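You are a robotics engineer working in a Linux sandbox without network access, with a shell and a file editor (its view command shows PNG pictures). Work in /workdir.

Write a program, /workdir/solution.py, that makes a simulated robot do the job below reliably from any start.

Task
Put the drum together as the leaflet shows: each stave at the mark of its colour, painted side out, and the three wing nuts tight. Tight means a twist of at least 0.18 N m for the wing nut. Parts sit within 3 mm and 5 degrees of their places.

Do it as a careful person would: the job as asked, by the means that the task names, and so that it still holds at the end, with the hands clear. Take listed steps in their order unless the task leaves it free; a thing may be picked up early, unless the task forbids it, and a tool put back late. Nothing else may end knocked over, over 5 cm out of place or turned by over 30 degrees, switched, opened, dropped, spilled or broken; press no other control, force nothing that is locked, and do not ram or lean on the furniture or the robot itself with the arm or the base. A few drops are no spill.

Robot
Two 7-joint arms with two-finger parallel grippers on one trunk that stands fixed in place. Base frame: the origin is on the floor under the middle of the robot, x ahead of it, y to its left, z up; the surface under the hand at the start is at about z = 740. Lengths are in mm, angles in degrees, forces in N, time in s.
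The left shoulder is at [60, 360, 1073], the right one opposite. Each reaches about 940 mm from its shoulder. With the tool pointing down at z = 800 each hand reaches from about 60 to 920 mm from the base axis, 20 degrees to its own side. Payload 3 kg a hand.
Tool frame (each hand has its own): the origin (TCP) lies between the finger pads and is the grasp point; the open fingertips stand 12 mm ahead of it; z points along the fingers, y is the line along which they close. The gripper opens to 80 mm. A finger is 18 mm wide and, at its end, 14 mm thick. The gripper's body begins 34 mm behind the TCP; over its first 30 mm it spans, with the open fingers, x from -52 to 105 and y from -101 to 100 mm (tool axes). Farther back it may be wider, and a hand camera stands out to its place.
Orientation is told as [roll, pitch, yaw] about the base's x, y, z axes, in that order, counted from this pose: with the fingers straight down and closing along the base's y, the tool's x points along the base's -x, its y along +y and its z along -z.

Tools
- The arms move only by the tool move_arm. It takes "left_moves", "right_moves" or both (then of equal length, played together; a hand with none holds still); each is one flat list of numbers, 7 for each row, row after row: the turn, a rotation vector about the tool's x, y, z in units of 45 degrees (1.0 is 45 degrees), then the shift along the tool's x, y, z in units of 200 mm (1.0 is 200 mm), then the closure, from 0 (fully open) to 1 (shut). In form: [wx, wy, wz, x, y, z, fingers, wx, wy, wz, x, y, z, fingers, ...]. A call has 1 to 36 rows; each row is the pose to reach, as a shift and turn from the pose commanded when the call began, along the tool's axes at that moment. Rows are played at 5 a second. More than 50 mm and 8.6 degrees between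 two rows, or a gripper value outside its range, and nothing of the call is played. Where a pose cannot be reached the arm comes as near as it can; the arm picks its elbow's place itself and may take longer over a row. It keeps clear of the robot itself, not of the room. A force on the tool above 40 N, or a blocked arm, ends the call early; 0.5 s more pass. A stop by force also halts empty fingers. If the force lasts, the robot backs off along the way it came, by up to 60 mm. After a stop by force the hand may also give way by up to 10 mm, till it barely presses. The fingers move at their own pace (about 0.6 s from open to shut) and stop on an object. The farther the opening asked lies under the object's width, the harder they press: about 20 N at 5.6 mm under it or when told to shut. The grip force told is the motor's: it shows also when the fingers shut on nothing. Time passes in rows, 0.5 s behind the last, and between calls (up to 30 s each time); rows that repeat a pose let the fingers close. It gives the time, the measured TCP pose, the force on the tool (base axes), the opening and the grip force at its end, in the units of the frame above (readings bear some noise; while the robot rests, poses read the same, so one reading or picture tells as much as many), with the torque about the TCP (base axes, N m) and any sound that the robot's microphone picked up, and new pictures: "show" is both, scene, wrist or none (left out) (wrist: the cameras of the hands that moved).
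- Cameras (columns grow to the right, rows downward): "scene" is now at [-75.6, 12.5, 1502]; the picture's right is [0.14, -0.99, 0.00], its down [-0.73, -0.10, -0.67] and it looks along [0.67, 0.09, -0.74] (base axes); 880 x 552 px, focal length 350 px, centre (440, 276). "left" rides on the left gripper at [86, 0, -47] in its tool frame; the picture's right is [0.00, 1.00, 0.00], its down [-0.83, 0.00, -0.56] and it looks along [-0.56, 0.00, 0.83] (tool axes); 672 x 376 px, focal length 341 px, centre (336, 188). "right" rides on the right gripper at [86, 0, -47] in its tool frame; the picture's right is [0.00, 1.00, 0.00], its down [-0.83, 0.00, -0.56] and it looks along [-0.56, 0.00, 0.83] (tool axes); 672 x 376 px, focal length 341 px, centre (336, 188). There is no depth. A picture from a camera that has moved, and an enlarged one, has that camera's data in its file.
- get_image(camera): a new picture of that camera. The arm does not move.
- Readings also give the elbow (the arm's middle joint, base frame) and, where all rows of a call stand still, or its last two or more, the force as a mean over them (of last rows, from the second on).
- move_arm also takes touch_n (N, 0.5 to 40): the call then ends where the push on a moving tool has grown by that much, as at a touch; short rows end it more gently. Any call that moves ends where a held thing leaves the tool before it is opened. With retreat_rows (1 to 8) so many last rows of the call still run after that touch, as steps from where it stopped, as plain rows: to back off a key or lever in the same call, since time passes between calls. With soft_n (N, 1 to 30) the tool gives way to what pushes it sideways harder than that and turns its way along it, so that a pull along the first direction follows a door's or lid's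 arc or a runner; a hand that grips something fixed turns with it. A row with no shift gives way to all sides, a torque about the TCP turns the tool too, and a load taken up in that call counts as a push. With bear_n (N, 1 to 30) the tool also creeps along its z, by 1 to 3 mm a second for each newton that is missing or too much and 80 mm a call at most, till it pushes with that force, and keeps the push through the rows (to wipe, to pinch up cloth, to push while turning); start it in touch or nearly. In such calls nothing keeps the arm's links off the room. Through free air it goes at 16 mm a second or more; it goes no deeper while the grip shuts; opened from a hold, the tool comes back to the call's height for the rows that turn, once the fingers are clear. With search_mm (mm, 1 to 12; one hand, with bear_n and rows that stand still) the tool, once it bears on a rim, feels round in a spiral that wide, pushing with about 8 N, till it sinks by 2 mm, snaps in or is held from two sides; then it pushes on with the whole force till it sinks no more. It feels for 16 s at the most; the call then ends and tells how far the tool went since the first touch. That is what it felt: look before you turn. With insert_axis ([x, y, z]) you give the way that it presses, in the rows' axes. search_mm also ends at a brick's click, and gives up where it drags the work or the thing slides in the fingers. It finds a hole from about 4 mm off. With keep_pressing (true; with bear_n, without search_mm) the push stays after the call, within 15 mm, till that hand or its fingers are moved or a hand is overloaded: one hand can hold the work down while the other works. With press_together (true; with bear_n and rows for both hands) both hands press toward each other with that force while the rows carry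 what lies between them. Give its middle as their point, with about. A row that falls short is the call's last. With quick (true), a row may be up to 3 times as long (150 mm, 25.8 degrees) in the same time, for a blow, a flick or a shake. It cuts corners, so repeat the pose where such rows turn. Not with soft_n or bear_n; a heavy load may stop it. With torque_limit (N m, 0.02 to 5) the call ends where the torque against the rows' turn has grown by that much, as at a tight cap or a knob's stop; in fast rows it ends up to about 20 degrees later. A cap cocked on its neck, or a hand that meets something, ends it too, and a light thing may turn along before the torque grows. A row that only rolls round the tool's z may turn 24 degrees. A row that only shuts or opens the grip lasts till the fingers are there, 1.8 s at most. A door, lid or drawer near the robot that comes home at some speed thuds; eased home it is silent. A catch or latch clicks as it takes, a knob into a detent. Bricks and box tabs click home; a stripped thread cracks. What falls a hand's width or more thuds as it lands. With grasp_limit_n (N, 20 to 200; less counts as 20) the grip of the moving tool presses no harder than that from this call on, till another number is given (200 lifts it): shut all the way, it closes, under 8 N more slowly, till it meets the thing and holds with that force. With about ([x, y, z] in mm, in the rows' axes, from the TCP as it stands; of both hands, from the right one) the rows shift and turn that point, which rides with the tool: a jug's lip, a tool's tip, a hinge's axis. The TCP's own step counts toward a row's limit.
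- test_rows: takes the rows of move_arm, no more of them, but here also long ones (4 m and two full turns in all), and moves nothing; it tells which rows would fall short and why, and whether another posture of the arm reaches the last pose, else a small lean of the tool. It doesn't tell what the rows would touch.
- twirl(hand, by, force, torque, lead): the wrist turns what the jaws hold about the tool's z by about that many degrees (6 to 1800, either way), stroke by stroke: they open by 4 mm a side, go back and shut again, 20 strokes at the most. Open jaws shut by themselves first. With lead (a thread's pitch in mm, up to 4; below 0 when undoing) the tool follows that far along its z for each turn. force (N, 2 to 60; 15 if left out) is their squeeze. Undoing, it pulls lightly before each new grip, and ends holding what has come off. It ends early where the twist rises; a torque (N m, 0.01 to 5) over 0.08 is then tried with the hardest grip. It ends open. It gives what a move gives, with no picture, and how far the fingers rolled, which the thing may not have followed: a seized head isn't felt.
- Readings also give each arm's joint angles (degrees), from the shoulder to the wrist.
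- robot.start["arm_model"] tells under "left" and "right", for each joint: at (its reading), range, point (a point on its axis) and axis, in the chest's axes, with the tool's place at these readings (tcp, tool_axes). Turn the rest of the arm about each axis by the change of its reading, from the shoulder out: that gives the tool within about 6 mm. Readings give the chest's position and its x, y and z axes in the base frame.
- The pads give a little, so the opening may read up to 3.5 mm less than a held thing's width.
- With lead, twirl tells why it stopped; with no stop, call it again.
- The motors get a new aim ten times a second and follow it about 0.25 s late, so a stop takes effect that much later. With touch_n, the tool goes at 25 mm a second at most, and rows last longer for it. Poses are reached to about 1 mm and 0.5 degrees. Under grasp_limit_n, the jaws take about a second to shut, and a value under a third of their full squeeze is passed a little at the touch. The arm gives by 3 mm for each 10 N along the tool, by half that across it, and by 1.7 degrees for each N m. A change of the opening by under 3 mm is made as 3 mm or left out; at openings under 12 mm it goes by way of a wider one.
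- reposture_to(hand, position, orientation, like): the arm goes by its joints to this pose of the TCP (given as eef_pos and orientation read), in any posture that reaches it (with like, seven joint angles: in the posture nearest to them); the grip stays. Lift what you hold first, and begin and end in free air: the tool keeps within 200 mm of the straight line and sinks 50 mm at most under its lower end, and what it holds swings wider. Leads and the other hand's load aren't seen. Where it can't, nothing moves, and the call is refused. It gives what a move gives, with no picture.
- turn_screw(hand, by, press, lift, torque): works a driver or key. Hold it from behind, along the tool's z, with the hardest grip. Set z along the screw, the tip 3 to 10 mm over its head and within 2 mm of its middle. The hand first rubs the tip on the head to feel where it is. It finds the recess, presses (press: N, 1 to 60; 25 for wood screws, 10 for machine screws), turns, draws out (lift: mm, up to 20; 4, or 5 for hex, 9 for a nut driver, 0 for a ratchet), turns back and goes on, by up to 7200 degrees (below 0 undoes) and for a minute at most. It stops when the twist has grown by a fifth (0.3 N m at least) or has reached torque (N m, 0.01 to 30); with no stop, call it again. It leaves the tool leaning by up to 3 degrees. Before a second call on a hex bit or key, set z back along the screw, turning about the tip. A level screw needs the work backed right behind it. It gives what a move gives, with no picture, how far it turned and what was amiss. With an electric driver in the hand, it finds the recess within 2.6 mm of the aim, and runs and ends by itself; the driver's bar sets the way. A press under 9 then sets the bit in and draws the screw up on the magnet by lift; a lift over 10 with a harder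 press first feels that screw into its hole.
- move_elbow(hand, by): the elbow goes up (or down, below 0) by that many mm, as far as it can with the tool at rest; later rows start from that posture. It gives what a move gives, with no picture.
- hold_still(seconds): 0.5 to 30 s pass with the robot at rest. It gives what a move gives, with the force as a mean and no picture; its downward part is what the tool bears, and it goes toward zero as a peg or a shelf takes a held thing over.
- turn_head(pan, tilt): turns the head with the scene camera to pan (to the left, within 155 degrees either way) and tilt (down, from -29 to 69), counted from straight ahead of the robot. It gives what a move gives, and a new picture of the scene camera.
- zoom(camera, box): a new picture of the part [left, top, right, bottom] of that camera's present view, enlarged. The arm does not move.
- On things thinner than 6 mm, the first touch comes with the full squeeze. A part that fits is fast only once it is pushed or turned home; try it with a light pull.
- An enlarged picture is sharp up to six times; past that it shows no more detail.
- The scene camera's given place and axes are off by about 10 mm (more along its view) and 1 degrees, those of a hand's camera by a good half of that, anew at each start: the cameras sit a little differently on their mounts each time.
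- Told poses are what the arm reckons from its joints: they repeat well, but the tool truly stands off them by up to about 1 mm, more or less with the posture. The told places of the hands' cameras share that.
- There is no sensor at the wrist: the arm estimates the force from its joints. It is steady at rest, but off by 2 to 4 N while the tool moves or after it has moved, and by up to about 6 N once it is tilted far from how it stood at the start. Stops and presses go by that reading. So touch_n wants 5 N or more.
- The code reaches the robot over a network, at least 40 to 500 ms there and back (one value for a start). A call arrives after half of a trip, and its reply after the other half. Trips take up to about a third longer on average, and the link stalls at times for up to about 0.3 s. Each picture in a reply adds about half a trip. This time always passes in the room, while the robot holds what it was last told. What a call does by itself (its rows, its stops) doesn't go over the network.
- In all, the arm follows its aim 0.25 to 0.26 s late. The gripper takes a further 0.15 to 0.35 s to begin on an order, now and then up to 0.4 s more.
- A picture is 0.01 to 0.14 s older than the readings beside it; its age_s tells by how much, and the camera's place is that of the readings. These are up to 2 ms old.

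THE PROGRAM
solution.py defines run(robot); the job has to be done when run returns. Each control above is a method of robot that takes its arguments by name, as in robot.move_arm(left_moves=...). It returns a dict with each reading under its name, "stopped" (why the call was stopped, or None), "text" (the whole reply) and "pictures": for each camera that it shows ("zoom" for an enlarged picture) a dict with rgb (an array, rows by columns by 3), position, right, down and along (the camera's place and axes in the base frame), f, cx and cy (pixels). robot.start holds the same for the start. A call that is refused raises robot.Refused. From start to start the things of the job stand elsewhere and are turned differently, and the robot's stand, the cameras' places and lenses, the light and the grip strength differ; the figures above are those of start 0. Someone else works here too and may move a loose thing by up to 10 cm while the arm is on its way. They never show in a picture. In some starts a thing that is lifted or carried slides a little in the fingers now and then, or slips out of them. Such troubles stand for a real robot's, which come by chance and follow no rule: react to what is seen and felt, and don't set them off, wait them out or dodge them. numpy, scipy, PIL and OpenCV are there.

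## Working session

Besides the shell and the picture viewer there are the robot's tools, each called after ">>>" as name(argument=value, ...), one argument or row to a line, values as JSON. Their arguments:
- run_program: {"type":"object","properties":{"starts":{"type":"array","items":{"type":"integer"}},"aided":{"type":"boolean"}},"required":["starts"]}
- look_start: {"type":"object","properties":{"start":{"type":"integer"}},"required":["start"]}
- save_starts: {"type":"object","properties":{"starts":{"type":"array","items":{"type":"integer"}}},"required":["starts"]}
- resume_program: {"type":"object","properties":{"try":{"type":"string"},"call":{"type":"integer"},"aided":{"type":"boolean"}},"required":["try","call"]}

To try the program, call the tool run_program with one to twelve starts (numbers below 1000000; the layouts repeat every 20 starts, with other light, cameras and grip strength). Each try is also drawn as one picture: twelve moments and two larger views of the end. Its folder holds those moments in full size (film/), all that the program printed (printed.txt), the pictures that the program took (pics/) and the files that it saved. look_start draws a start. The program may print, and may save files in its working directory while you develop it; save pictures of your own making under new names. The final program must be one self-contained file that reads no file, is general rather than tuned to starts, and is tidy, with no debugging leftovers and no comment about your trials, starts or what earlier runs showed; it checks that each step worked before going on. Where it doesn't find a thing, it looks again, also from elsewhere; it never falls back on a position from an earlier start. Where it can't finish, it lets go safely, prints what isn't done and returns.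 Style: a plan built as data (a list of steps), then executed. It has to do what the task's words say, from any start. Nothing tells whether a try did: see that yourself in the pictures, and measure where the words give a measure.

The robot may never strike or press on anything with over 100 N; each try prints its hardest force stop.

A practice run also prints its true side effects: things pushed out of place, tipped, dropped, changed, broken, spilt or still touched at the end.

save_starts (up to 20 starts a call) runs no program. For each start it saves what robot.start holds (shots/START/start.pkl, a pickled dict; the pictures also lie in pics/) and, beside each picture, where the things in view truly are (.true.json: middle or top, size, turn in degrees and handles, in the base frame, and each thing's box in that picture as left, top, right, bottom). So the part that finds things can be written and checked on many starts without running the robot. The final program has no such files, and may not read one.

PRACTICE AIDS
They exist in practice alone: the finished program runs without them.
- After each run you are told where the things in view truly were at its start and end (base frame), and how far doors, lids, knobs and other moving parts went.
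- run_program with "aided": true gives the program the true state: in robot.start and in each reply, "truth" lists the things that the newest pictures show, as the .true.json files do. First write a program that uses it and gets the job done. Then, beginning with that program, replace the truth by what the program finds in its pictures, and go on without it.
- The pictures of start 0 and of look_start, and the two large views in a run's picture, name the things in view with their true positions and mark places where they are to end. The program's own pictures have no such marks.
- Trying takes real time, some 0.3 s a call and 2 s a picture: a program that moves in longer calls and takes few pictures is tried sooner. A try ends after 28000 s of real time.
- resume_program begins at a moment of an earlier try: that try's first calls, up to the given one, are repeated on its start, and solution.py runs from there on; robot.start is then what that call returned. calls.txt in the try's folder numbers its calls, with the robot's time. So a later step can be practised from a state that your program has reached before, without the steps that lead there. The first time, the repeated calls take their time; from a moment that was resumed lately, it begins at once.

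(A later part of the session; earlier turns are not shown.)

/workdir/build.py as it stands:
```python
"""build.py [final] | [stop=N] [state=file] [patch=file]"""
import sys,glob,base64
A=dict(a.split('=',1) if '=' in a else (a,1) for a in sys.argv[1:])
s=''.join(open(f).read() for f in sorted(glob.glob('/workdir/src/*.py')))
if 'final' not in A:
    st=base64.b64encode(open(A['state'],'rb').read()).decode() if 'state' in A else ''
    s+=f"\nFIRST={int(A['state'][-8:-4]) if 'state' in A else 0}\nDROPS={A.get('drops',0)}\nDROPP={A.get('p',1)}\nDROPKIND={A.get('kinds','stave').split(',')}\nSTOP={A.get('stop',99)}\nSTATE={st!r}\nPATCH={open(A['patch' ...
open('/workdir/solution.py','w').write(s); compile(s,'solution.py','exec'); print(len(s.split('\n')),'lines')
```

```bash
cd /workdir && cat src/f_bench.py src/e_find.py
```

```text
# ---------------------------------------------------------------- what is on the table

SHOWS = {"base": 0.3, "stave": 0.35, "ring": 0.45, "head": 0.4, "hoop": 0.45, "buffer": 0.55, "nut": 0.34}
MEMBRANE = 162.7


class Bench:
    """Knows where things are, and keeps that up to date."""

    def __init__(self, rig):
        self.rig, self.floor = rig, TABLE
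        self.base = Body("base", BASE, shift(z=TABLE))
        self.parts = [Body(kind, shape, shift(z=TABLE)) for kind, shape, count in (
            ("ring", RING, 1), ("hoop", HOOP, 1), ("head", HEAD, 1), ("buffer", BUFFER, 3), ("nut", NUT, 3))
            for _ in range(count)]
        for part in self.parts:
            part.known = False
        self.furniture, self.marks, self.rack, self.bare, self.ghosts = [], [], None, None, []
        self.crowd = (None, None, None)

    @property
    def bodies(self):
        return [self.base] + self.furniture + [p for p in self.parts if p.known]

    def obstacles(self, leave_out=None):
        """The surface points of all that lies or stands about, and a search tree over them."""
        bodies = [b for b in self.bodies if b is not leave_out and not b.hand]
        key = [b.pose.tobytes() for b in bodies]
        if key != self.crowd[0]:
            cloud = np.concatenate([apply(b.pose, b.shape.cloud) for b in bodies])
            cloud = cloud[np.unique(np.round(cloud / 3), axis=0, return_index=True)[1]]
            self.crowd = (key, cloud, cKDTree(cloud))
        return self.crowd[1:]

    def overview(self):
        corners = grid(AREA[:, 0], AREA[:, 1] * [0.9, 0.9], [TABLE])
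        return self.rig.look_over(np.concatenate([corners, corners[2:] + 120 * Z]))

    def calibrate(self, hand, views):
        """Works out how the hand's camera sits, from its views of the base and of its own fingers."""
        mount, seen = self.rig.mounts[hand], []
        for view in views:
            probe = Body("base", BASE, self.base.pose)
            if find_base(view, probe) > SHOWS["base"]:
                thirds = round(heading((inv(self.base.pose) @ probe.pose)[:, 0]) / 120)
                seen.append((view, inv(view.pose) @ probe.pose @ spin(Z, -120 * thirds)))
        if len(seen) < 3:
            raise Trouble(f"the {hand} camera does not see the base")
        points = np.concatenate([polar(70, [0, 90, 180, 270], BASE_HEIGHT), polar(ROD_RADIUS, [0, 120, 240], 100)])
        start = seen[0][0].told @ seen[0][1]

        def unpack(x):
            return pose(x[:3], turn(x[3:6])), pose(at(start) + x[6:9], turn((heading(start[:, 0]) + x[9]) * Z))

        def misses(x):
            sits, base = unpack(x)
            gaps = [apply(view.told @ sits @ local, points) - apply(base, points) for view, local in seen]
            return np.r_[np.ravel(gaps), x[:3] / 12, x[3:6], (base[2, 3] - self.floor) * 0.5]

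        mount.pose, self.base.pose = unpack(least_squares(misses, np.zeros(10), loss="soft_l1").x)
        pivot = inv(views[0].told) @ views[0].tools[hand]
        fit(views, [], {mount: (pivot, [1.5, 1.5, 1.5, 0.02, 0.02, 0.1])}, reaches=(2, 1, 0.5))
        sharpen([view for view, _ in seen], self.base, [2, 2, 2, 0.02, 0.02, 1], [])
        self.floor = self.base.pose[2, 3]

    def take_stock(self, wide, view, seen_base):
        """With the base measured by the hands, sets the scene camera right and finds all else."""
        mount, turns = view.mount, round(heading((inv(self.base.pose) @ seen_base)[:, 0]) / 120)
        mount.pose = inv(view.told) @ self.base.pose @ spin(Z, 120 * turns) @ inv(seen_base) @ view.pose
        fit([view], [self.base], {mount: (mount.pose, [10, 10, 20, 1, 1, 1])})
        self.marks = [paint_of(view.colour(apply(self.base.pose, polar(75, 20 + 40 * k + span(12, 2), BASE_HEIGHT)), [self.base]))
                      for k in range(9)]
        self.find_rack(view)
        self.find_leaflets(wide)
        self.find_missing([view])
        flat = [p for p in self.parts if p.known and p.kind != "stave"]
        free = {p: (pose(middle_of(p)), [3, 3, 0.1, 0.1, 0.1, 3]) for p in flat}
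        fit([view], [self.base] + flat, {**free, mount: (mount.pose, [3, 3, 3, 0.3, 0.3, 0.3])}, self.bodies)
        self.map_table(view)

    def find_rack(self, view):
        probe = Body("rack", FULL_RACK, np.eye(4))
        places = grid(*(np.arange(low, high, 7.0) for low, high in np.transpose(AREA)))
        for yaws in 90 + span(30, 6), 270 + span(150, 6):
            found = hunt([view], probe, spread_out(shift(z=self.floor), places, yaws), 7, span(4, 1), FLAT, [self.base])
            if found and found[0][0] > 0.55:
                break
        if not found or found[0][0] < 0.4:
            raise Trouble("the rack of staves is not in sight")
        self.rack = Body("rack", RACK, found[0][1])
        self.furniture.append(self.rack)
        staves = [Body("stave", STAVE, slot) for slot in self.rack_slots()]
        self.parts += staves
        for stave in staves:
            stave.colour = stave_paint([view], stave, self.bodies)

    def find_leaflets(self, view):
        probe = Body("leaflet", LEAFLET, np.eye(4))
        frames = spread_out(shift(z=self.floor), grid(np.arange(600, 1100, 9.0), np.arange(-500, 900, 9.0)), span(24, 3))
        for quality, frame in hunt([view], probe, frames, 9, span(3, 1), [10, 10, 1, 0.3, 0.3, 5], self.bodies, 10):
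            if quality > 0.42 and all(norm(at(frame) - at(b.pose)) > 380 for b in self.furniture if b.kind == "leaflet"):
                self.furniture.append(Body("leaflet", LEAFLET, frame))

    def missing(self, kind=None):
        return [p for p in self.parts if not p.known and kind in (None, p.kind)]

    def credible(self, part, quality, frame):
        """Whether a sighting counts. It has to be clearer where a hand has looked in vain."""
        doubt = 0.1 * sum(norm(middle_of(part, frame) - ghost) < 15 for ghost in self.ghosts)
        return quality - doubt > SHOWS[part.kind] and not self.taken(part, frame)

    def find_missing(self, views, area=AREA):
        """Looks for the parts whose place is not known, among the edges that nothing known accounts for."""
        for kind, finder in FINDERS.items():
            for floor, region in self.levels(kind, area):
                count = len(self.missing(kind))
                if not count:
                    break
                for view in views:
                    view.discount(self.bodies if kind == "stave" else [], self.bodies)
                for quality, frame in finder(views, self.missing(kind)[0], floor, self.bodies, region):
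                    if self.missing(kind) and self.credible(self.missing(kind)[0], quality, frame):
                        self.identify(views, kind, frame)
        for view in views:
            view.discount([], [])

    def levels(self, kind, area):
        """The heights on which such a part may lie, each with its area."""
        yield self.floor, area
        if kind in ("buffer", "nut") and any(p.placed for p in self.parts):
            yield self.floor + MEMBRANE, at(self.base.pose)[:2] + [[-75], [75]]
            yield self.floor + RACK_HEIGHT, at(self.rack.pose)[:2] + [[-120], [120]]

    def identify(self, views, kind, frame):
        """Settles which of the missing parts it is that has been found."""
        paint = stave_paint(views, Body(kind, STAVE, frame), self.bodies) if kind == "stave" else None
        part = max(self.missing(kind), key=lambda p: p.colour == paint)
        part.pose, part.known = frame, True

    def review(self, views, parts):
        """Checks that these parts are where they were last, as far as the views show those places. The first is the sharpest."""
        for part in parts:
            if sum(len(view.showing(part, self.bodies)) for view in views) > 60:
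                quality, frame = self.spot(views[:1], part)
                if quality < SHOWS[part.kind] + 0.1:
                    quality, frame = max((quality, frame), self.spot(views, part), key=lambda f: f[0])
                part.known = self.credible(part, quality + 0.08 * part.placed, frame)
                stays = (part.placed and part.kind == "buffer") or displacement(part, frame) < 3.5
                if part.placed and part.kind == "nut":
                    part.pose = pose(at(part.pose), level(frame)[:3, :3])
                    part.known = part.known or any(has_colour(view, part, part.pose) for view in views)
                elif part.known and not stays:
                    part.pose = frame

    def map_table(self, view):
        """Notes how far each spot of the table is from its edge and from things that are not the job's."""
        points, image, seen = chart(view, self.floor, 5.0)
        tints = tint(cv2.GaussianBlur(image, (0, 0), 0.8))
        wood = abs(tints - np.median(tints[paint_map(image) == 3], 0)).max(-1) < 0.17
        covered = view.hidden(points.reshape(-1, 3), self.bodies).reshape(wood.shape)
        free = ndimage.binary_closing(seen & (wood | ndimage.binary_dilation(covered, iterations=2)))
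        self.bare = points.reshape(-1, 3), 5 * ndimage.distance_transform_edt(free).ravel()

    def free_spots(self, room, part, count=6):
        """Spots of the bare table with that much room around, the handiest first."""
        points, margin = self.bare
        apart = cKDTree(self.obstacles(part)[0][:, :2]).query(points[:, :2])[0]
        merit = np.minimum(apart, room + 70) + np.minimum(margin, room + 40) - 0.12 * np.linalg.norm(points[:, :2] - [520, 0], axis=1)
        merit[(margin < room) | (apart < room)] = -np.inf
        spots = []
        while len(spots) < count and np.isfinite(merit.max()):
            spots.append(points[merit.argmax()])
            merit[np.linalg.norm(points - spots[-1], axis=1) < 70] = -np.inf
        return spots

    def drum_outline(self):
        return apply(self.base.pose, np.concatenate([polar(115, span(180, 30), z) for z in (0, ROD_HEIGHT + 10)]))

    def follow_base(self, before):
        for part in self.parts:
            if part.placed:
                part.pose = self.base.pose @ inv(before) @ part.pose

    def track_base(self, scene, close=None):
        """Finds the base again in a picture of the scene camera, and more exactly in one from a hand."""
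        before, spread = self.base.pose, [2, 2, 0.05, 0.01, 0.01, 1]
        self.base.pose = level(raised(before, self.floor - before[2, 3]))
        if sharpen([scene], self.base, spread, self.bodies, (1.5, 0.8)) < 0.45:
            self.base.pose = before
            for reach, step in (12, 2), (130, 4):
                offsets = grid(span(reach, step), span(reach, step), 0, 0, 0, span(4 + reach / 5, step))
                found = self.hunt_drum(scene, at(before), offsets, step, 4)
                if found and found[0][0] > SHOWS["base"]:
                    self.base.pose = found[0][1]
                    break
            else:
                raise Trouble("the base is not where it was")
        self.follow_base(before)
        if close:
            before = self.base.pose
            sharpen([close], self.base, [0.7, 0.7, 0.3, 0.05, 0.05, 0.2], self.bodies, (1.5, 1, 0.6))
            self.follow_base(before)
            scene.mount = Mount(scene.mount.pose)
            pivot = inv(scene.told) @ pose(middle_of(self.base))
            fit([scene], [self.base], {scene.mount: (pivot, [1, 1, 0.5, 0.05, 0.05, 0.2])}, self.bodies, (1.5, 0.8))

    def rack_slots(self):
        return self.rack.pose @ pose(np.column_stack([RACK_PLACES, np.full(9, RACK_HEIGHT + STAVE_LENGTH)]))

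    def in_rack(self, part):
        return part.kind == "stave" and part.pose[2, 2] > 0.99 and \
            np.linalg.norm(at(self.rack_slots()) - at(part.pose), axis=1).min() < 9

    def on_base(self, part):
        return np.linalg.norm((apply(part.pose, part.shape.cloud) - at(self.base.pose))[:, :2], axis=1).min() < 75

    def track_rack(self, view):
        """Follows the rack, with the staves in it, where it has been moved."""
        before = self.rack.pose
        staves = [b for b in self.bodies if self.in_rack(b)]
        others = [b for b in self.bodies if b is not self.rack and b not in staves]
        probe = Body("rack", sum((STAVE.moved(inv(before) @ s.pose) for s in staves), RACK), before)
        frames = varied(before, before, grid(span(120, 4), span(120, 4), 0, 0, 0, span(32, 4)))
        for quality, frame in hunt([view], probe, frames, 4, span(3, 1), FLAT, others, 4, True)[:1]:
            if quality > support([view], probe, others) + 0.1:
                for body in staves + [self.rack]:
                    body.pose = frame @ inv(before) @ body.pose

    def hunt_drum(self, scene, pivot, offsets, step, count):
        """Looks for the base with all that is on it, shifted by the offsets and turned about the pivot."""
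        back = inv(self.base.pose)
        shapes = [p.shape.unseen() if p.kind == "nut" else p.shape for p in self.parts if p.placed]
        frames = [back @ p.pose for p in self.parts if p.placed]
        drum = Body("drum", sum(map(Shape.moved, shapes, frames), BASE), self.base.pose)
        return hunt([scene], drum, varied(drum.pose, pose(pivot), offsets), step, span(2, 0.7),
                    [2, 2, 0.05, 0.01, 0.01, 1], [b for b in self.bodies if b.hand], count, True)

    def track_drag(self, nut, turned):
        """Follows the drum after a hand has turned that nut by so much. Returns how far the drum has turned along."""
        before, axes = self.base.pose, nut.pose[:3, :3]
        offsets = grid(span(3, 1.5), span(3, 1.5), 0, 0, 0, np.arange(-turned - 4, 4, 0.8))
        found = self.hunt_drum(self.rig.look_at(self.drum_outline()), at(nut.pose), offsets, 1.5, 2)
        if not found or found[0][0] < SHOWS["base"]:
            raise Trouble("the drum is not where it was")
        self.base.pose = found[0][1]
        self.follow_base(before)
        nut.pose = pose(at(nut.pose), axes)
        return -heading((inv(before) @ self.base.pose)[:, 0])

    def track_held(self, views, part):
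        """Measures how the part sits in the fingers, also where it has slid."""
        pivot, before, others = np.eye(4), part.pose, self.bodies
        for view in views:
            view.discount([b for b in others if b is self.base or b.placed], others)
        fit(views, [part], {part: (pivot, [0.7, 0.5, 0.3, 1.5, 1.5, 1.5])}, others, (2, 1, 0.6))
        found = [(support(views, part, others) + 0.09, part.pose)]
        offsets = grid(span(8, 1), 0, np.arange(-2, 15), 0, span(14, 0.7), 0)
        frames, part.pose = varied(before, pivot, offsets), before
        values = sum(scores(view, part, frames, 0.8, view.showing(part, others)) for view in views)
        for part.pose in peaks(frames, values, 3, 3, part.shape.cloud[[0, -1]]):
            fit(views, [part], {part: (pivot, [1.5, 0.5, 1.5, 1.5, 1.5, 1.5])}, others, (2, 1, 0.6))
            found.append((support(views, part, others), part.pose))
        quality, part.pose = max(found, key=lambda f: f[0])
        return quality

    def spot(self, views, part, reach=7.2):
        """Finds a part again that lies or stands about where it did. Returns how well it shows, and its pose."""
        turns = [0] if part.kind in ROUND else span(48 if part.kind == "nut" else 6, 3)
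        tilt = 2 if part.kind in ("stave", "nut") else 0.5
        offsets = grid(span(reach, 1.2), span(reach, 1.2), 0, 0, 0, turns)
        frames = varied(part.pose, pose(middle_of(part)), offsets)
        spread = [2, 2, 0.4, tilt, tilt, min(max(turns), 3)]
        found = hunt(views, part, frames, 1.2, np.unique(np.clip(turns, -2, 2)), spread, self.bodies, 3, part.kind != "nut")
        quality, frame = (found + [(0, part.pose)])[0]
        if part.kind == "stave":
            outer, top = paints_seen(views, Body("stave", STAVE, frame), [b for b in self.bodies if b is not part])[:2]
            if outer + top and part.colour not in outer + top:
                return 0, part.pose
        return quality, frame

    def relocate(self, view, part):
        """Finds a loose part in a hand's picture, where it was or nearby."""
        middle = middle_of(part)
        found = [self.spot([view], part)]
        if part.kind in RESTS and found[0][0] < 0.68:
            nearby = FINDERS[part.kind]([view], part, self.level_under(part), self.bodies, middle[:2] + [[-130], [130]])
            found += [f for f in nearby if f[0] > found[0][0] + 0.08 and not self.taken(part, f[1])]
        quality, frame = max(found, key=lambda f: f[0])
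        if quality < SHOWS[part.kind]:
            part.known = False
            self.ghosts.append(middle)
            raise Trouble(f"the {part.name} is not where it was")
        part.pose = level(frame) if angle(frame[:3, 2], Z) < 3 and part.kind != "stave" else frame

    def level_under(self, part):
        lowest = apply(part.pose, part.shape.cloud)[:, 2].min()
        return self.floor if lowest < self.floor + 3 else lowest

    def taken(self, part, frame):
        """Whether another part of that kind is known to be there."""
        return any(norm(middle_of(part, frame) - middle_of(p)) < 11 for p in self.bodies if p is not part and p.kind == part.kind)

    def seated(self, views, part):
        """Whether the part shows in its seat."""
        quality, frame = self.spot(views, part, 4.8)
        off = inv(part.pose) @ frame
        good = quality > 0.8 * SHOWS[part.kind] and norm(at(off)) < 3.5 and angle(off[:3, 2], Z) < 6
        if good and part.kind == "nut":
            part.pose = pose(at(part.pose), level(frame)[:3, :3])
        return good


# ---------------------------------------------------------------- finding things

TABLE = 740.0
AREA = np.array([[300, -500], [980, 620]], float)
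FLAT = [4, 4, 1, 0.3, 0.3, 4]
LYING_NUT = [turn(pitch * Y) @ turn(roll * Z) for pitch, roll in ((90, 0), (116, 0), (90, 22), (90, -22))]
RESTS = {"ring": [np.eye(3)], "head": [np.eye(3)], "hoop": [np.eye(3)], "buffer": [np.eye(3), turn(90 * Y)],
         "nut": LYING_NUT + [np.eye(3), turn(180 * Y)]}


def chart(view, height, step, area=AREA):
    """The picture as seen from above at that height: its points, their colours, and which are in sight."""
    xs, ys = (np.arange(low, high, step) for low, high in np.transpose(area))
    points = grid(xs, ys, height).reshape(len(xs), len(ys), 3)
    pixels = view.project(points)
    return points, view.read(view.rgb, pixels), view.inside(pixels)


def summits(points, values, size, least):
    found = (values == ndimage.maximum_filter(values, size)) & (values > least)
    return points[found][np.argsort(-values[found])]


def find_base(view, base):
    """Finds the base by its circle of marks, in a picture whose camera may be well off. Tells how well it shows."""
    points, image, seen = chart(view, TABLE + BASE_HEIGHT, 2.0)
    radius = np.hypot(*np.meshgrid(span(82, 2), span(82, 2)))
    marks, middle = (abs(radius - 55) < 5) | (abs(radius - 75) < 6), radius < 42
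    kernel = (marks / marks.sum() - 2 * middle / middle.sum()).astype(np.float32)
    paints = paint_map(image)
    shares = np.min([cv2.filter2D(((paints == k) & seen).astype(np.float32), -1, kernel) for k in range(2)], 0)
    found = [(0, base.pose)]
    for spot in summits(points, shares, 21, 0.02)[:6]:
        if max(f[0] for f in found) > 0.45:
            break
        toward = (at(view.pose) - spot) / (view.pose[2, 3] - spot[2])
        rests = [pose(toward * rise + TABLE * Z) for rise in span(30, 6)]
        frames = (pose(spot * [1, 1, 0] + grid(span(9, 3), span(9, 3), 0))[:, None, None] @ np.array(rests)[:, None]
                  @ spin(Z, span(18, 4))).reshape(-1, 4, 4)
        found += hunt([view], base, frames, 3, span(3, 1), [4, 4, 8, 1.5, 1.5, 4], [], 3)
    best = max(found, key=lambda f: f[0])[1]
    found = []
    for turned in 0, 40, 80:
        base.pose = best @ spin(Z, turned)
        found.append((sharpen([view], base, [4, 4, 8, 1.5, 1.5, 2], []), base.pose))
    quality, base.pose = max(found, key=lambda f: f[0])
    return quality


def find_round(views, body, floor, others, area=AREA):
    """Places where the ring, the head or the hoop may lie flat, as (support, pose), best first."""
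    places = grid(*(np.arange(low, high, 4.0) for low, high in np.transpose(area)))
    for thing in others:
        if thing.kind in ("ring", "head", "hoop", "base") and thing is not body and thing.known and not thing.hand:
            places = places[np.linalg.norm(places - at(thing.pose)[:2], axis=1) > 140]
    if not len(places):
        return []
    turns = span(60, 2) if body.kind == "hoop" else [0]
    return hunt(views, body, spread_out(shift(z=floor), places, [0]), 4, turns, FLAT, others, 5)


def likeness(view, kind, height, area):
    """Where, seen from above, the picture is brassier (nut) or blacker (buffer) than its surroundings."""
    points, image, seen = chart(view, height, 1.5, np.array(area) + [[-40], [40]])
    ground, image = cv2.medianBlur(image, 51), cv2.GaussianBlur(image, (0, 0), 0.8)
    if kind == "nut":
        like = (tint(image)[..., 1] < tint(ground)[..., 1] - 0.22) & (tint(image)[..., 0] > 0)
    else:
        like = (abs(tint(image)).max(-1) < 0.25) & (image.max(-1) < 0.8 * ground.max(-1))
    return points, cv2.GaussianBlur((like & seen).astype(np.float32), (0, 0), 5.5 if kind == "nut" else 4)


def find_small(views, body, floor, others, area=AREA, most=14):
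    """Places where a buffer or a nut may lie, as (support, pose), best first."""
    rest, spots = [b for b in others if b is not body], []
    for view in views:
        points, like = likeness(view, body.kind, floor + 8, area)
        seen = summits(points, like, 17, 0.2 if body.kind == "nut" else 0.35)
        seen = seen[((seen[:, :2] > area[0]) & (seen[:, :2] < area[1])).all(1) & ~view.hidden(seen + 8 * Z, rest)]
        spots += [spot for spot in seen[:most // len(views)] if all(norm(spot - s) > 6 for s in spots)]
    rests = [resting(body.shape, axes, floor) for axes in RESTS[body.kind]]
    found = []
    for spot in spots:
        frames = spread_out(rests, spot[:2] + grid(span(8, 1.6), span(8, 1.6)), np.arange(0, 360, 9))
        found += hunt(views, body, frames, 1.6, span(4, 2), [2, 2, 1, 4, 4, 4], rest, 4)[:1]
    return sorted((f for f in found if any(has_colour(view, body, f[1]) for view in views)), key=lambda f: -f[0])


def has_colour(view, body, frame):
    """Whether the view shows brass where a nut in that pose would be, or black where a buffer would."""
    points = apply(frame, 0.3 * body.shape.cloud.mean(0) + 0.7 * body.shape.cloud)
    colours, ground = (view.read(view.rgb, view.project(p)[None])[0] for p in (points, points.mean(0) + polar(26, span(180, 10))))
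    red, blue = tint(colours).T
    match = (blue < -0.7) & (red < 0.6) if body.kind == "nut" else colours.max(1) < 0.62 * np.median(ground.max(1))
    return match.mean() > 0.3


def straight_edges(views, floor, area, leaflets, count=36):
    """Straight edges in space on which the views agree and that are not print, as pairs of ends, the surest first."""
    heights = grid(*[floor + np.arange(1, 240, 4.0)] * 2)
    along, found = np.linspace(0.05, 0.95, 10)[:, None], []
    for view in views:
        view.field(1)
        lines = cv2.HoughLinesP(np.uint8(view.fields[0].any(2)), 1, np.pi / 180, 20, minLineLength=28, maxLineGap=5)
        for line in np.reshape([] if lines is None else lines, (-1, 2, 2)) + 0.5:
            ends = np.stack([view.on_level(line[k], heights[:, k:k + 1]) for k in (0, 1)], 1)
            length = np.linalg.norm(ends[:, 1] - ends[:, 0], axis=1)
            keep = (length > 22) & (length < 140) & ((ends[..., :2] > area[0]) & (ends[..., :2] < area[1])).all((1, 2))
            if keep.any():
                points = ends[keep, :1] * (1 - along) + ends[keep, 1:] * along
                agree = [v.agreement(points, 2) for v in views]
                merit = np.min([np.sum(agree, 0) - a for a in agree], 0) * np.sqrt(length[keep])
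                best = ends[keep][merit.argmax()]
                if not view.hidden(best + 20 * unit(best - at(view.pose)), leaflets).all():
                    found.append((merit.max(), best))
    kept = []
    for _, ends in sorted(found, key=lambda f: -f[0]):
        if len(kept) < count and all(np.linalg.norm(np.cross(ends - k[0], unit(k[1] - k[0])), axis=1).max() > 4 for k in kept):
            kept.append(ends)
    return kept


def find_stave(views, stave, floor, others, area):
    """Poses in which a stave may stand, lean or lie, as (support, pose), best first."""
    frames = []
    for first, last in straight_edges(views, floor, area, [b for b in others if b.kind == "leaflet"]):
        slides = span(max(STAVE_LENGTH - norm(last - first), 0) / 2, 6) + STAVE_LENGTH / 2
        corners = pose([[x, y, z] for x, y in ((-20.9, 5.5), (20.9, 5.5), (-23.4, -1.4), (23.4, -1.4)) for z in slides])
        for way in last - first, first - last:
            frames.append(pose((first + last) / 2, turn(swing(Z, way))) @ spin(Z, span(180, 10)[1:])[:, None] @ corners)
    frames = np.concatenate([np.reshape(f, (-1, 4, 4)) for f in frames] + [stave.pose[None]])
    frames = frames[(frames[:, 2] @ np.c_[stave.shape.cloud[::9], np.ones(len(stave.shape.cloud[::9]))].T).min(1) > floor - 7]
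    values = sum(scores(view, stave, frames, 2.5, most=90) for view in views) if len(frames) else np.zeros(1)
    flips = [shift(z=-60) @ spin(X, a) @ spin(Z, b) @ shift(z=60) for a in (0, 180) for b in (0, 180)]
    found, stave = [], Body("stave", STAVE, stave.pose)
    for frame in peaks(frames, values, 6, 20, [[0, 0, -60]]):
        for flip in flips:
            stave.pose = frame @ flip
            quality = sharpen(views, stave, [4, 4, 4, 6, 6, 6], others, (6, 3, 1.5, 0.8))
            found.append((quality * paint_agreement(views, stave, others), stave.pose))
    return sorted(found, key=lambda f: -f[0])


def stave_faces(stave):
    """Points on the stave's outer side, top end, inner side and tenon."""
    depths = np.arange(-100, 0, 8)
    outer = (polar(69.6, span(12, 6) + 90) - 63.5 * Y + depths[:, None, None] * Z).reshape(-1, 3)
    faces = outer, grid(span(15, 3), span(3, 3), 0.5), grid(span(14, 7), -6, depths), grid(span(8, 4), [-3.8, 3.4], [-128, -124])
    return [apply(stave.pose, points) for points in faces]


def paints_seen(views, stave, others):
    """For each of those faces, the paints that the views show on it."""
    return [[paint for view in views if (paint := paint_of(view.colour(points, others + [stave])))] for points in stave_faces(stave)]


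def paint_agreement(views, stave, others):
    """1 where the faces that should be painted are and the others are not, down to a half."""
    agree = [(paint == "wood") == (k > 1) for k, paints in enumerate(paints_seen(views, stave, others)) for paint in paints]
    return 0.5 + 0.5 * np.mean(agree or [0])


def stave_paint(views, stave, others):
    outer, top = paints_seen(views, stave, others)[:2]
    paints = [paint for paint in outer + outer + top if paint != "wood"]
    return max(paints, key=paints.count, default=None)


FINDERS = {"ring": find_round, "hoop": find_round, "head": find_round, "stave": find_stave, "buffer": find_small, "nut": find_small}
```

```bash
cd /workdir && cat src/c_vision.py; cat sim.py; cat lq.py; cat rp.py
```

```text
# ---------------------------------------------------------------- vision

ROUND = ("ring", "head", "buffer")


class Body:
    """A thing with a shape. Its pose is in the base frame, or in the tool's frame while a hand holds it."""

    def __init__(self, kind, shape, frame, hand=None):
        self.kind, self.shape, self.pose, self.hand = kind, shape, frame, hand
        self.colour, self.known, self.placed, self.covered = None, True, False, False

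    @property
    def name(self):
        return f"{self.colour} {self.kind}" if self.colour else self.kind


class Mount:
    """How a camera truly sits, from where it is told to be and in its own axes."""

    def __init__(self, frame=np.eye(4)):
        self.pose = frame


class View:
    """A picture, with the poses of the tools, and the fingers and arms as they stood at its time."""

    def __init__(self, picture, mount, tools=None, fingers=(), arms=()):
        self.rgb = np.asarray(picture["rgb"])
        self.f, self.centre = float(picture["f"]), np.array([picture["cx"], picture["cy"]], float)
        u, _, v = np.linalg.svd(np.column_stack([picture[k] for k in ("right", "down", "along")]))
        self.told, self.mount, self.tools = pose(picture["position"], u @ v), mount, tools or {}
        self.fingers, self.arms = list(fingers), list(arms)
        self.size = np.array(self.rgb.shape[1::-1])
        self.image = cv2.GaussianBlur(np.sqrt(self.rgb.astype(np.float32) + 8) * 20, (0, 0), 0.6)
        self.fields, self.explained = {}, None

    @property
    def pose(self):
        return self.told @ self.mount.pose

    def carrier(self, body):
        return self.tools[body.hand] if body.hand else np.eye(4)

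    def pixels(self, local):
        return self.centre + self.f * local[..., :2] / np.maximum(local[..., 2:], 1)

    def project(self, points):
        return self.pixels(apply(inv(self.pose), points))

    def inside(self, pixels, margin=3):
        return ((pixels > margin) & (pixels < self.size - margin)).all(-1)

    def rays(self, pixels):
        flat = (np.asarray(pixels, float) - self.centre) / self.f
        return np.concatenate([flat, np.ones_like(flat[..., :1])], -1) @ self.pose[:3, :3].T

    def on_level(self, pixels, height):
        rays = self.rays(pixels)
        return at(self.pose) + rays * (height - self.pose[2, 3]) / np.minimum(rays[..., 2:], -1e-3)

    def scale(self, point):
        """Pixels to the mm at that point."""
        return self.f / max(apply(inv(self.pose), point)[2], 30)

    def read(self, image, pixels):
        spots = (np.clip(pixels, -9, 9000) - 0.5).astype(np.float32)
        return cv2.remap(image, spots[..., 0], spots[..., 1], cv2.INTER_LINEAR, borderMode=cv2.BORDER_REPLICATE)

    def edge_map(self):
        """The picture's edges, with their direction as a doubled angle, so that clutter cancels."""
        slopes = [cv2.Sobel(cv2.GaussianBlur(self.image, (0, 0), 0.9), cv2.CV_16S, *order, scale=2) for order in ((1, 0), (0, 1))]
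        xx, yy, xy = (np.einsum("ijk,ijk->ij", slopes[a], slopes[b], dtype=np.float32) / 768 for a, b in ((0, 0), (1, 1), (0, 1)))
        power = np.sqrt(xx + yy) + 1e-6
        floor = max(2.5 * float(np.median(power[::3, ::3])), 1.2)
        weight = (cv2.Canny(*slopes, 16 * floor, 24 * floor, L2gradient=True) > 0) * np.minimum(1, power / (2 * floor)) / power ** 2
        edges = np.dstack([(xx - yy) * weight, 2 * xy * weight])
        if self.explained is not None:
            edges[(edges * self.explained).sum(2) > 60 * np.hypot(edges[..., 0], edges[..., 1])] = 0
        return edges

    def field(self, blur):
        """Nearness to the edges."""
        blur = round(1.3 ** round(np.log(max(blur, 1)) / np.log(1.3)), 2)
        if blur not in self.fields:
            edges = self.fields[0] if self.fields else self.edge_map()
            field = cv2.GaussianBlur(edges, (0, 0), blur) * np.float32(2.5 * blur)
            field /= np.maximum(1, np.hypot(field[..., :1], field[..., 1:]))
            self.fields = {**dict(list(self.fields.items())[-2:]), 0: edges, blur: field}
        return self.fields[blur]

    def agreement(self, points, blur):
        """How well each row of points, which lie along a straight line, runs along the picture's edges."""
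        pixels = self.project(points)
        near = self.read(self.field(blur * self.scale(points[len(points) // 2, 0])), pixels)
        return ((near * doubled(pixels[:, -1:] - pixels[:, :1])).sum(2) * self.inside(pixels)).mean(1)

    def discount(self, bodies, others, width=1.2):
        """From now on, leaves out the picture's edges that lie within that width of these bodies' edges."""
        self.fields, self.explained = {}, np.zeros(self.rgb.shape[:2] + (2,), np.int8)
        for body in bodies:
            edges, frame = self.showing(body, others), self.carrier(body) @ body.pose
            ends = [self.project(apply(frame, edges[:, 0] + by * edges[:, 1])) for by in (-3, 3)]
            thickness = max(round(2 * width * self.scale(apply(frame, body.shape.cloud.mean(0)))), 2)
            for first, last, way in zip(*(np.int32(16 * end - 8).tolist() for end in ends), doubled(ends[1] - ends[0])):
                cv2.line(self.explained, first, last, (100 * way).tolist(), thickness, shift=4)

    def hidden(self, points, bodies, own=None):
        """Which points lie behind the solids of these bodies or behind the robot."""
        eye, out = at(self.pose), np.zeros(len(points), bool)
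        for body in list(bodies) + self.fingers + self.arms:
            if not body.shape.solids or not body.known or not len(points):
                continue
            back = inv(self.carrier(body) @ body.pose)
            planes = np.concatenate(body.shape.solids)
            first = np.cumsum([0] + [len(s) for s in body.shape.solids[:-1]])
            source = apply(back, eye)
            rays = apply(back, points) - source
            middle = body.shape.cloud.mean(0)
            size = np.linalg.norm(body.shape.cloud - middle, axis=1).max() + 3
            near = np.linalg.norm(np.cross(unit(rays), middle - source), axis=1) < size
            if near.any():
                room = -planes[:, 3] - planes[:, :3] @ source - (0.3 if body is own else 0)
                slope = rays[near] @ planes[:, :3].T
                reach = room / np.where(abs(slope) < 1e-9, 1e-9, slope)
                enter = np.maximum.reduceat(np.where(slope <= -1e-9, reach, 0), first, 1)
                leave = np.minimum.reduceat(np.where(slope > -1e-9, reach, 0.997), first, 1)
                out[near] |= (np.maximum(enter, 0) < np.minimum(leave, 0.997)).any(1)
        return out

    def showing(self, body, others):
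        """The body's edge samples that this view should show."""
        frame = self.carrier(body) @ body.pose
        edges = body.shape.edges
        keep = facing(edges, body.shape.smooth, apply(inv(frame), at(self.pose)))
        local = apply(inv(self.pose) @ frame, edges[:, 0])
        edges = edges[keep & self.inside(self.pixels(local)) & (local[:, 2] > 20)]
        blockers = [b for b in others if b is not body] + [body]
        return edges[~self.hidden(apply(frame, edges[:, 0]), blockers, body)]

    def colour(self, points, others=()):
        """The middling colour at those of the points that are in sight, or None."""
        pixels = self.project(points)
        pixels = pixels[self.inside(pixels) & ~self.hidden(points, others)]
        return np.median(self.read(self.rgb, pixels[None])[0], 0) if len(pixels) > 2 else None


def doubled(along):
    """The doubled angle of the normal to a way in the picture, as a unit vector."""
    u, v = np.moveaxis(unit(along), -1, 0)
    return np.stack([v * v - u * u, -2 * u * v], -1)


def facing(edges, smooth, eyes):
    """Which edge samples can show from each eye, all in the shape's own frame."""
    first, second = (eyes @ edges[:, k].T > (edges[:, 0] * edges[:, k]).sum(1) for k in (2, 3))
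    return np.where(smooth, first != second, first | second)


def tint(rgb):
    """Log ratios of red and of blue to green."""
    logs = np.log(np.asarray(rgb, np.float32) + 4)
    return logs[..., [0, 2]] - logs[..., 1:2]


PAINTS = {"red": (1.15, -0.2), "blue": (-0.35, 0.58), "white": (0.0, -0.06), "wood": (0.22, -0.42)}


def paint_map(rgb):
    """For each colour, the number of the paint that it is most like."""
    return np.linalg.norm(tint(rgb)[..., None, :] - np.array(list(PAINTS.values()), np.float32), axis=-1).argmin(-1)


def paint_of(rgb):
    return None if rgb is None else list(PAINTS)[paint_map(rgb)]


def scores(view, body, frames, blur, edges=None, most=160):
    """For each pose of the body, how well its edges lie on the picture's, from -1 to 1.

    Without edges, those are taken that face the camera in each pose.
    """
    world = view.carrier(body) @ frames
    free = edges is None
    if free:
        edges = body.shape.edges[~body.shape.smooth]
    edges = edges[np.random.default_rng(0).permutation(len(edges))[:most]].astype(np.float32)
    out = np.zeros(len(frames))
    if len(edges) < 6:
        return out
    field = view.field(blur * view.scale(apply(world[len(world) // 2], edges[:, 0].mean(0))))
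    for start in range(0, len(frames), 2000):
        local = (inv(view.pose) @ world[start:start + 2000]).astype(np.float32)
        points = local[:, :3, :3] @ edges[:, 0].T + local[:, :3, 3:]
        ways = local[:, :3, :3] @ edges[:, 1].T
        du, dv = (ways[:, k] * points[:, 2] - points[:, k] * ways[:, 2] for k in (0, 1))
        pixels = view.pixels(points.transpose(0, 2, 1))
        seen = facing(edges, False, at(inv(local))) if free else np.ones(du.shape, bool)
        use = seen & view.inside(pixels) & (points[:, 2] > 20)
        near = view.read(field, pixels)
        agree = (near[..., 0] * (dv * dv - du * du) - near[..., 1] * 2 * du * dv) / (du * du + dv * dv + 1e-6)
        out[start:start + 2000] = (agree * use).sum(1) / np.maximum(use.sum(1), 0.5 * seen.sum(1) + 1)
    return out


def peaks(frames, values, count, apart, points):
    """The best poses, leaving out those that carry the points to within apart of a better one."""
    spots = frames[:, :3, :3] @ np.transpose(points) + frames[:, :3, 3:]
    values, out = values.copy(), []
    while len(out) < count and values.max() > 0:
        best = int(values.argmax())
        out.append(frames[best])
        values[np.linalg.norm(spots - spots[best], axis=1).max(1) < apart] = 0
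    return out


def support(views, body, others):
    """How much of what should show of the body does show, up to 1; 0 where too little is in sight."""
    total = count = 0
    for view in views:
        edges = view.showing(body, others)
        total += len(edges) * scores(view, body, body.pose[None], 0.45, edges, 600)[0]
        count += len(edges)
    return total / max(count, 30)


def edge_candidates(view, body, edges, reach):
    """For each sample: its pixel, its normal, and the offsets and weights of the picture's edges along that."""
    frame = inv(view.pose) @ view.carrier(body) @ body.pose
    local = apply(frame, edges[:, 0])
    pixels = view.pixels(local)
    along = unit(view.pixels(local + 0.05 * edges[:, 1] @ frame[:3, :3].T) - pixels)
    across = along[:, ::-1] * [1, -1]
    reach = np.clip(reach * view.f / local[:, 2], 2, 30)
    steps = span(reach.max() + 3, 0.5)
    spots = pixels[:, None] + steps[:, None] * across[:, None]
    profile = sum(view.read(view.image, spots + k * along[:, None]) for k in (-2, -1, 0, 1, 2)) / 5
    slope = np.linalg.norm(ndimage.gaussian_filter1d(profile, 1.4, axis=1, order=1, mode="nearest"), axis=2)
    before, here, after = slope[:, :-2], slope[:, 1:-1], slope[:, 2:]
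    strength = here * ((here > before) & (here >= after) & (abs(steps[1:-1]) <= reach[:, None]))
    offset = steps[1:-1] + 0.25 * (before - after) / np.minimum(before - 2 * here + after, -1e-6)
    best = np.argsort(-strength, 1)[:, :4]
    strength, offset = np.take_along_axis(strength, best, 1), np.take_along_axis(offset, best, 1)
    if view.explained is not None:
        spots = np.clip(pixels[:, None] + np.clip(offset, -99, 99)[..., None] * across[:, None], 0, view.size - 1).astype(int)
        strength *= (view.explained[spots[..., 1], spots[..., 0]] * doubled(along)[:, None]).sum(2) < 60
    return pixels, across, offset, strength ** 2 / (strength ** 2 + 3.0 ** 2), reach


def fit(views, bodies, free, others=(), reaches=(3, 1.5, 0.8)):
    """Moves bodies and cameras till the bodies' edges lie on the pictures' edges.

    free maps each body or mount that may move to (pivot, spread): a frame in which it shifts and
    turns, and how far it is likely to along and about those axes. With no bodies, the fingers are fitted.
    """
    things = list(free)
    first = [t.pose for t in things]
    spread = np.maximum(np.concatenate([free[t][1] for t in things]), 1e-4)
    state, others = np.zeros(len(spread)), list(dict.fromkeys(list(others) + list(bodies)))
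    for reach in reaches:
        found = []
        for view in views:
            for body in bodies or view.fingers:
                edges = view.showing(body, others)
                if len(edges):
                    found.append((view, body, edges[:, 0], *edge_candidates(view, body, edges, reach)))
        for narrow in 0.5, 0.4, 0.3, 0.25:
            normal, pull = np.diag(spread ** -2.0), -state / spread ** 2
            for view, body, points, pixels, across, offset, weight, width in found:
                world = apply(view.carrier(body) @ body.pose, points)
                local = apply(inv(view.pose), world)
                miss = offset - ((view.pixels(local) - pixels) * across).sum(1)[:, None]
                sigma = np.maximum(narrow * width, 0.6)
                share = weight * np.exp(-0.5 * (miss / sigma[:, None]) ** 2)
                share /= share.sum(1, keepdims=True) + 0.15
                slope = np.column_stack([across, -(across * local[:, :2]).sum(1) / local[:, 2]]) * view.f / local[:, 2:]
                slope = slope @ view.pose[:3, :3].T
                rows = np.zeros((len(points), len(state)))
                for thing, carrier, sign in (body, view.carrier(body), 1), (view.mount, view.told, -1):
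                    if thing in free:
                        k = 6 * things.index(thing)
                        pivot = carrier @ free[thing][0]
                        lever = np.cross(world - apply(pivot, state[k:k + 3]), slope) * np.pi / 180
                        rows[:, k:k + 6] = sign * np.hstack([slope @ pivot[:3, :3], lever @ pivot[:3, :3]])
                trust = 1 / (1.5 + 0.1 * sigma ** 2)
                normal += rows.T @ (rows * (share.sum(1) * trust)[:, None])
                pull += rows.T @ ((share * miss).sum(1) * trust)
            state += np.linalg.solve(normal, pull)
            for k, thing in enumerate(things):
                thing.pose = varied(first[k], free[thing][0], state[6 * k:6 * k + 6])


def resting(shape, axes, floor):
    """The pose over the origin in which the shape, turned like this, touches the floor."""
    middle = axes @ shape.cloud.mean(0)
    return pose([-middle[0], -middle[1], floor - (shape.cloud @ axes[2]).min()], axes)


def spread_out(rests, places, yaws):
    """Each of the poses in rests, turned about the upright by each yaw and moved to each place."""
    turned = (spin(Z, np.asarray(yaws, float))[:, None] @ np.reshape(rests, (1, -1, 4, 4))).reshape(-1, 4, 4)
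    return (pose(np.column_stack([places[:, :2], np.zeros(len(places))]))[:, None] @ turned).reshape(-1, 4, 4)


def middle_of(body, frame=None):
    return apply(body.pose if frame is None else frame, body.shape.cloud.mean(0))


def landmarks(body):
    """Points that tell the body's poses apart, but for turns that leave it the same."""
    middle, size = body.shape.cloud.mean(0), np.ptp(body.shape.cloud, axis=0)
    ways = np.diag(size) / 2
    return middle + (ways[2:] * size[0] / size[2] if body.kind in ROUND else ways) * np.array([[[1]], [[-1]]])


def displacement(body, frame):
    """How far the body is from that pose, at the worst of its landmarks."""
    return float(np.linalg.norm(apply(body.pose, landmarks(body)) - apply(frame, landmarks(body)), axis=-1).max())


def sharpen(views, body, spread, others, reaches=(3, 1.5, 0.8)):
    """Fits one body about its middle and tells how well it then shows."""
    fit(views, [body], {body: (pose(middle_of(body)), spread)}, others, reaches)
    return support(views, body, others)


def hunt(views, body, frames, step, turns, spread, others, count=4, nearby=False):
    """Tries the poses, which lie a step apart, refines the best and returns (support, pose), best first.

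    With nearby, the poses are so near the body's present one that the same edges show.
    """
    corners = body.shape.cloud.mean(0) + np.diag(np.ptp(body.shape.cloud, axis=0)) / 2
    corners = corners if len(turns) > 1 else corners[2:]
    around = grid(span(step, step / 3), span(step, step / 3), 0, 0, 0, turns)
    edges = [view.showing(body, others) if nearby else None for view in views]
    found, before = [], body.pose
    coarse = sum(scores(v, body, frames, 0.55 * step, e) for v, e in zip(views, edges))
    for frame in peaks(frames, coarse, count, 2.5 * step, corners):
        near = varied(frame, pose(middle_of(body, frame)), around)
        body.pose = near[sum(scores(v, body, near, step / 4, e, 300) for v, e in zip(views, edges)).argmax()]
        found.append((sharpen(views, body, spread, others, (step / 2, step / 4, 0.8)), body.pose))
    body.pose = before
    return sorted(found, key=lambda f: -f[0])


"""router-only simulation"""
from rp import *
import sys
import rp; rp._LOG=open("/dev/null","w")
def load_w(run,name='00'):
    R=Replay(run); return R,R.worker(name)
def teleport(w,upto):
    b=w.bench
    for s in w.plan[:upto]:
        if s.done: continue
        c=[p for p in b.parts if p.name==s.name and not p.placed and p.known]
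        if c: p=c[0]; p.pose=b.base.pose@s.seat; p.placed=True; s.part=p
        s.done=True
def simulate(w,first=0,last=18,quiet=False):
    b=w.bench; teleport(w,first); out=[]
    for s in w.plan[first:last]:
        if s.done: continue
        n=''
        for k in range(6):
            t=time.process_time()
            try: m=w.router.first_move(s)
            except Trouble as e: n+='X'; break
            if m.seats: m.part.pose=m.goal; m.part.placed=True; s.part=m.part; s.done=True; n+='%s%.1f'%(m.hand[0],m.cost); break
            m.part.pose=w.router.settled(m.part,m.goal); n+='%s>'%m.hand[0]+('(%ds)'%(time.process_time()-t) if time.process_time()-t>8 else '')
        out.append(n)
    return out
if __name__=='__main__':
    for run in sorted(glob.glob('runs/04[12]_start*'))[int(sys.argv[1])::2]:
        R,w=load_w(run[5:]); b=w.bench
        print(run[-3:],[x.name for x in b.missing()],[(*middle_of(p)[:2].round().astype(int).tolist(),round(p.pose[2,2])) for p in b.parts if p.kind=='nut' and p.known],' '.join(simulate(w,9)),[at(p.pose).round().tolist() for p in b.parts if not p.placed],flush=True)
"""lq.py run [pattern-to-start] [n lines] [-a: with moves]"""
import sys,re
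a=[x for x in sys.argv[1:] if x not in('-a',)]; L=open(f'/workdir/runs/{a[0]}/log.txt').read().split('\n'); pat=a[1] if len(a)>1 else ''; n=int(a[2]) if len(a)>2 else 60
i=next((k for k,l in enumerate(L) if re.search(pat,l)),len(L)); c=0
for l in L[i:]:
    if l.startswith('  #') and '-a' not in sys.argv: continue
    if '-a' not in sys.argv and re.match(r'  (track_base|track_held|find_missing \[\])',l): continue
    l=re.sub(r"'(left|right)_mean force: \[[^\]]*\]',? ?",'',l).replace('[]','')
    l=re.sub(r"stopped in row (\d+) \(\w+ hand\): the force on the tool changed by as much as was asked[^\"']*",r'TOUCH@\1',l)
    l=re.sub(r' M \[[^\]]*\]','',l.replace("'touch_n': ",'T').replace(', ',' ')); l=re.sub(r'\s+',' ',l).replace('[ ','[').replace(' ]',']').replace('.0 ',' ').replace('.0]',']').replace('. ',' ').replace('.]',']')
    print(l.strip()[:170]); c+=1
    if c>=n: break
"""offline replay: from rp import *; R=Replay(run); w=R.worker(step) ..."""
OFFLINE=True; STOP=99; STATE=''; PATCH=''
exec(open('/workdir/dv.py').read())
exec(open('/workdir/hooks.py').read())
import zlib
class End(Exception): pass
class Replay:
    class Refused(Exception): pass
    def __init__(s,run):
        s.run=run if run.startswith('/') else '/workdir/runs/'+run; s.calls=[]
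        with open(s.run+'/calls.pkl','rb') as f:
            s._start=pickle.load(f)
            while True:
                try: s.calls.append(pickle.load(f))
                except Exception: break
        s.files=sorted(glob.glob(s.run+'/pics/*.png')); s.crc={}; s.n=0; s.i=0
        c=s.run+'/crc.pkl'
        if os.path.exists(c): s.crc=pickle.load(open(c,'rb'))
        else:
            for f in s.files: s.crc[zlib.crc32(np.ascontiguousarray(np.array(Image.open(f).convert('RGB'))).tobytes())]=f
            pickle.dump(s.crc,open(c,'wb'))
        s.start=s.fill(s._start); s.n=s._start.get('first',0); s.calls=[('none',{},s._start)]*s.n+s.calls
    def fill(s,o):
        if isinstance(o,dict): return {k:((np.array(Image.open(s.crc[v[1]]).convert('RGB')) if v[1] in s.crc else np.zeros((552,880,3),np.uint8)) if k=='rgb' else s.fill(v)) for k,v in o.items()}
        return o
    def __getattr__(s,name):
        if name.startswith('_'): raise AttributeError(name)
        def call(**k):
            if s.n>=len(s.calls): raise End('no more calls')
            nm,kk,r=s.calls[s.n]
            if nm!=name: raise End(f'call {s.n+1} differs: {nm} vs {name}')
            s.n+=1
            if isinstance(r,str): raise s.Refused(r)
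            return s.fill(r)
        return call
    def states(s): return sorted(os.path.basename(f) for f in glob.glob(s.run+'/state_*.bin'))
    def worker(s,name):
        f=sorted(glob.glob(s.run+f'/state_{name}*.bin'))[0]; w=_undump(open(f,'rb').read(),s); s.n=int(f[-8:-4]); _replan(w); w.rig.reading=s.reading(s.n); return w
    def reading(s,n):
        while n>0 and (isinstance(s.calls[n-1][2],str) or 'left_eef_pos' not in s.calls[n-1][2]): n-=1
        return s.calls[n-1][2] if n else s.start
    def view(s,w,n):
        """the picture of call n, with the worker's mounts"""
        nm,k,r=s.calls[n-1]; w.rig.reading=s.reading(n); r=s.fill(r); cam=list(r['pictures'])[0]
        return w.rig.view(r['pictures'][cam],'scene' if cam=='zoom' else cam)
    def mosaic(s,w,n):
        """the overview whose first tile is call n"""
        tiles=[]; m=n
        while m<=len(s.calls) and s.calls[m-1][0]=='zoom' and abs(np.diff(s.calls[m-1][1]['box'][::2])[0]-220)<1e-6: tiles.append(s.calls[m-1]); m+=1
        ys=sorted({t[1]['box'][1] for t in tiles}); rows=[[s.fill(t[2])['pictures']['zoom'] for t in tiles if t[1]['box'][1]==y] for y in ys]
        w.rig.reading=s.reading(n)
        return w.rig.view(dict(rows[0][0],rgb=np.vstack([np.hstack([t['rgb'] for t in r]) for r in rows])),'scene')
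    def list(s,a=0,b=9999):
        print(' '.join(f"{i+1}:{c[1].get('camera','')[:1].upper() if c[0]=='get_image' else 'Z'}" for i,c in enumerate(s.calls) if c[0] in('zoom','get_image') and a<=i+1<=b))
```

```bash
cd /workdir && cp -r src src_043 && python build.py
```

```text
2285 lines
```

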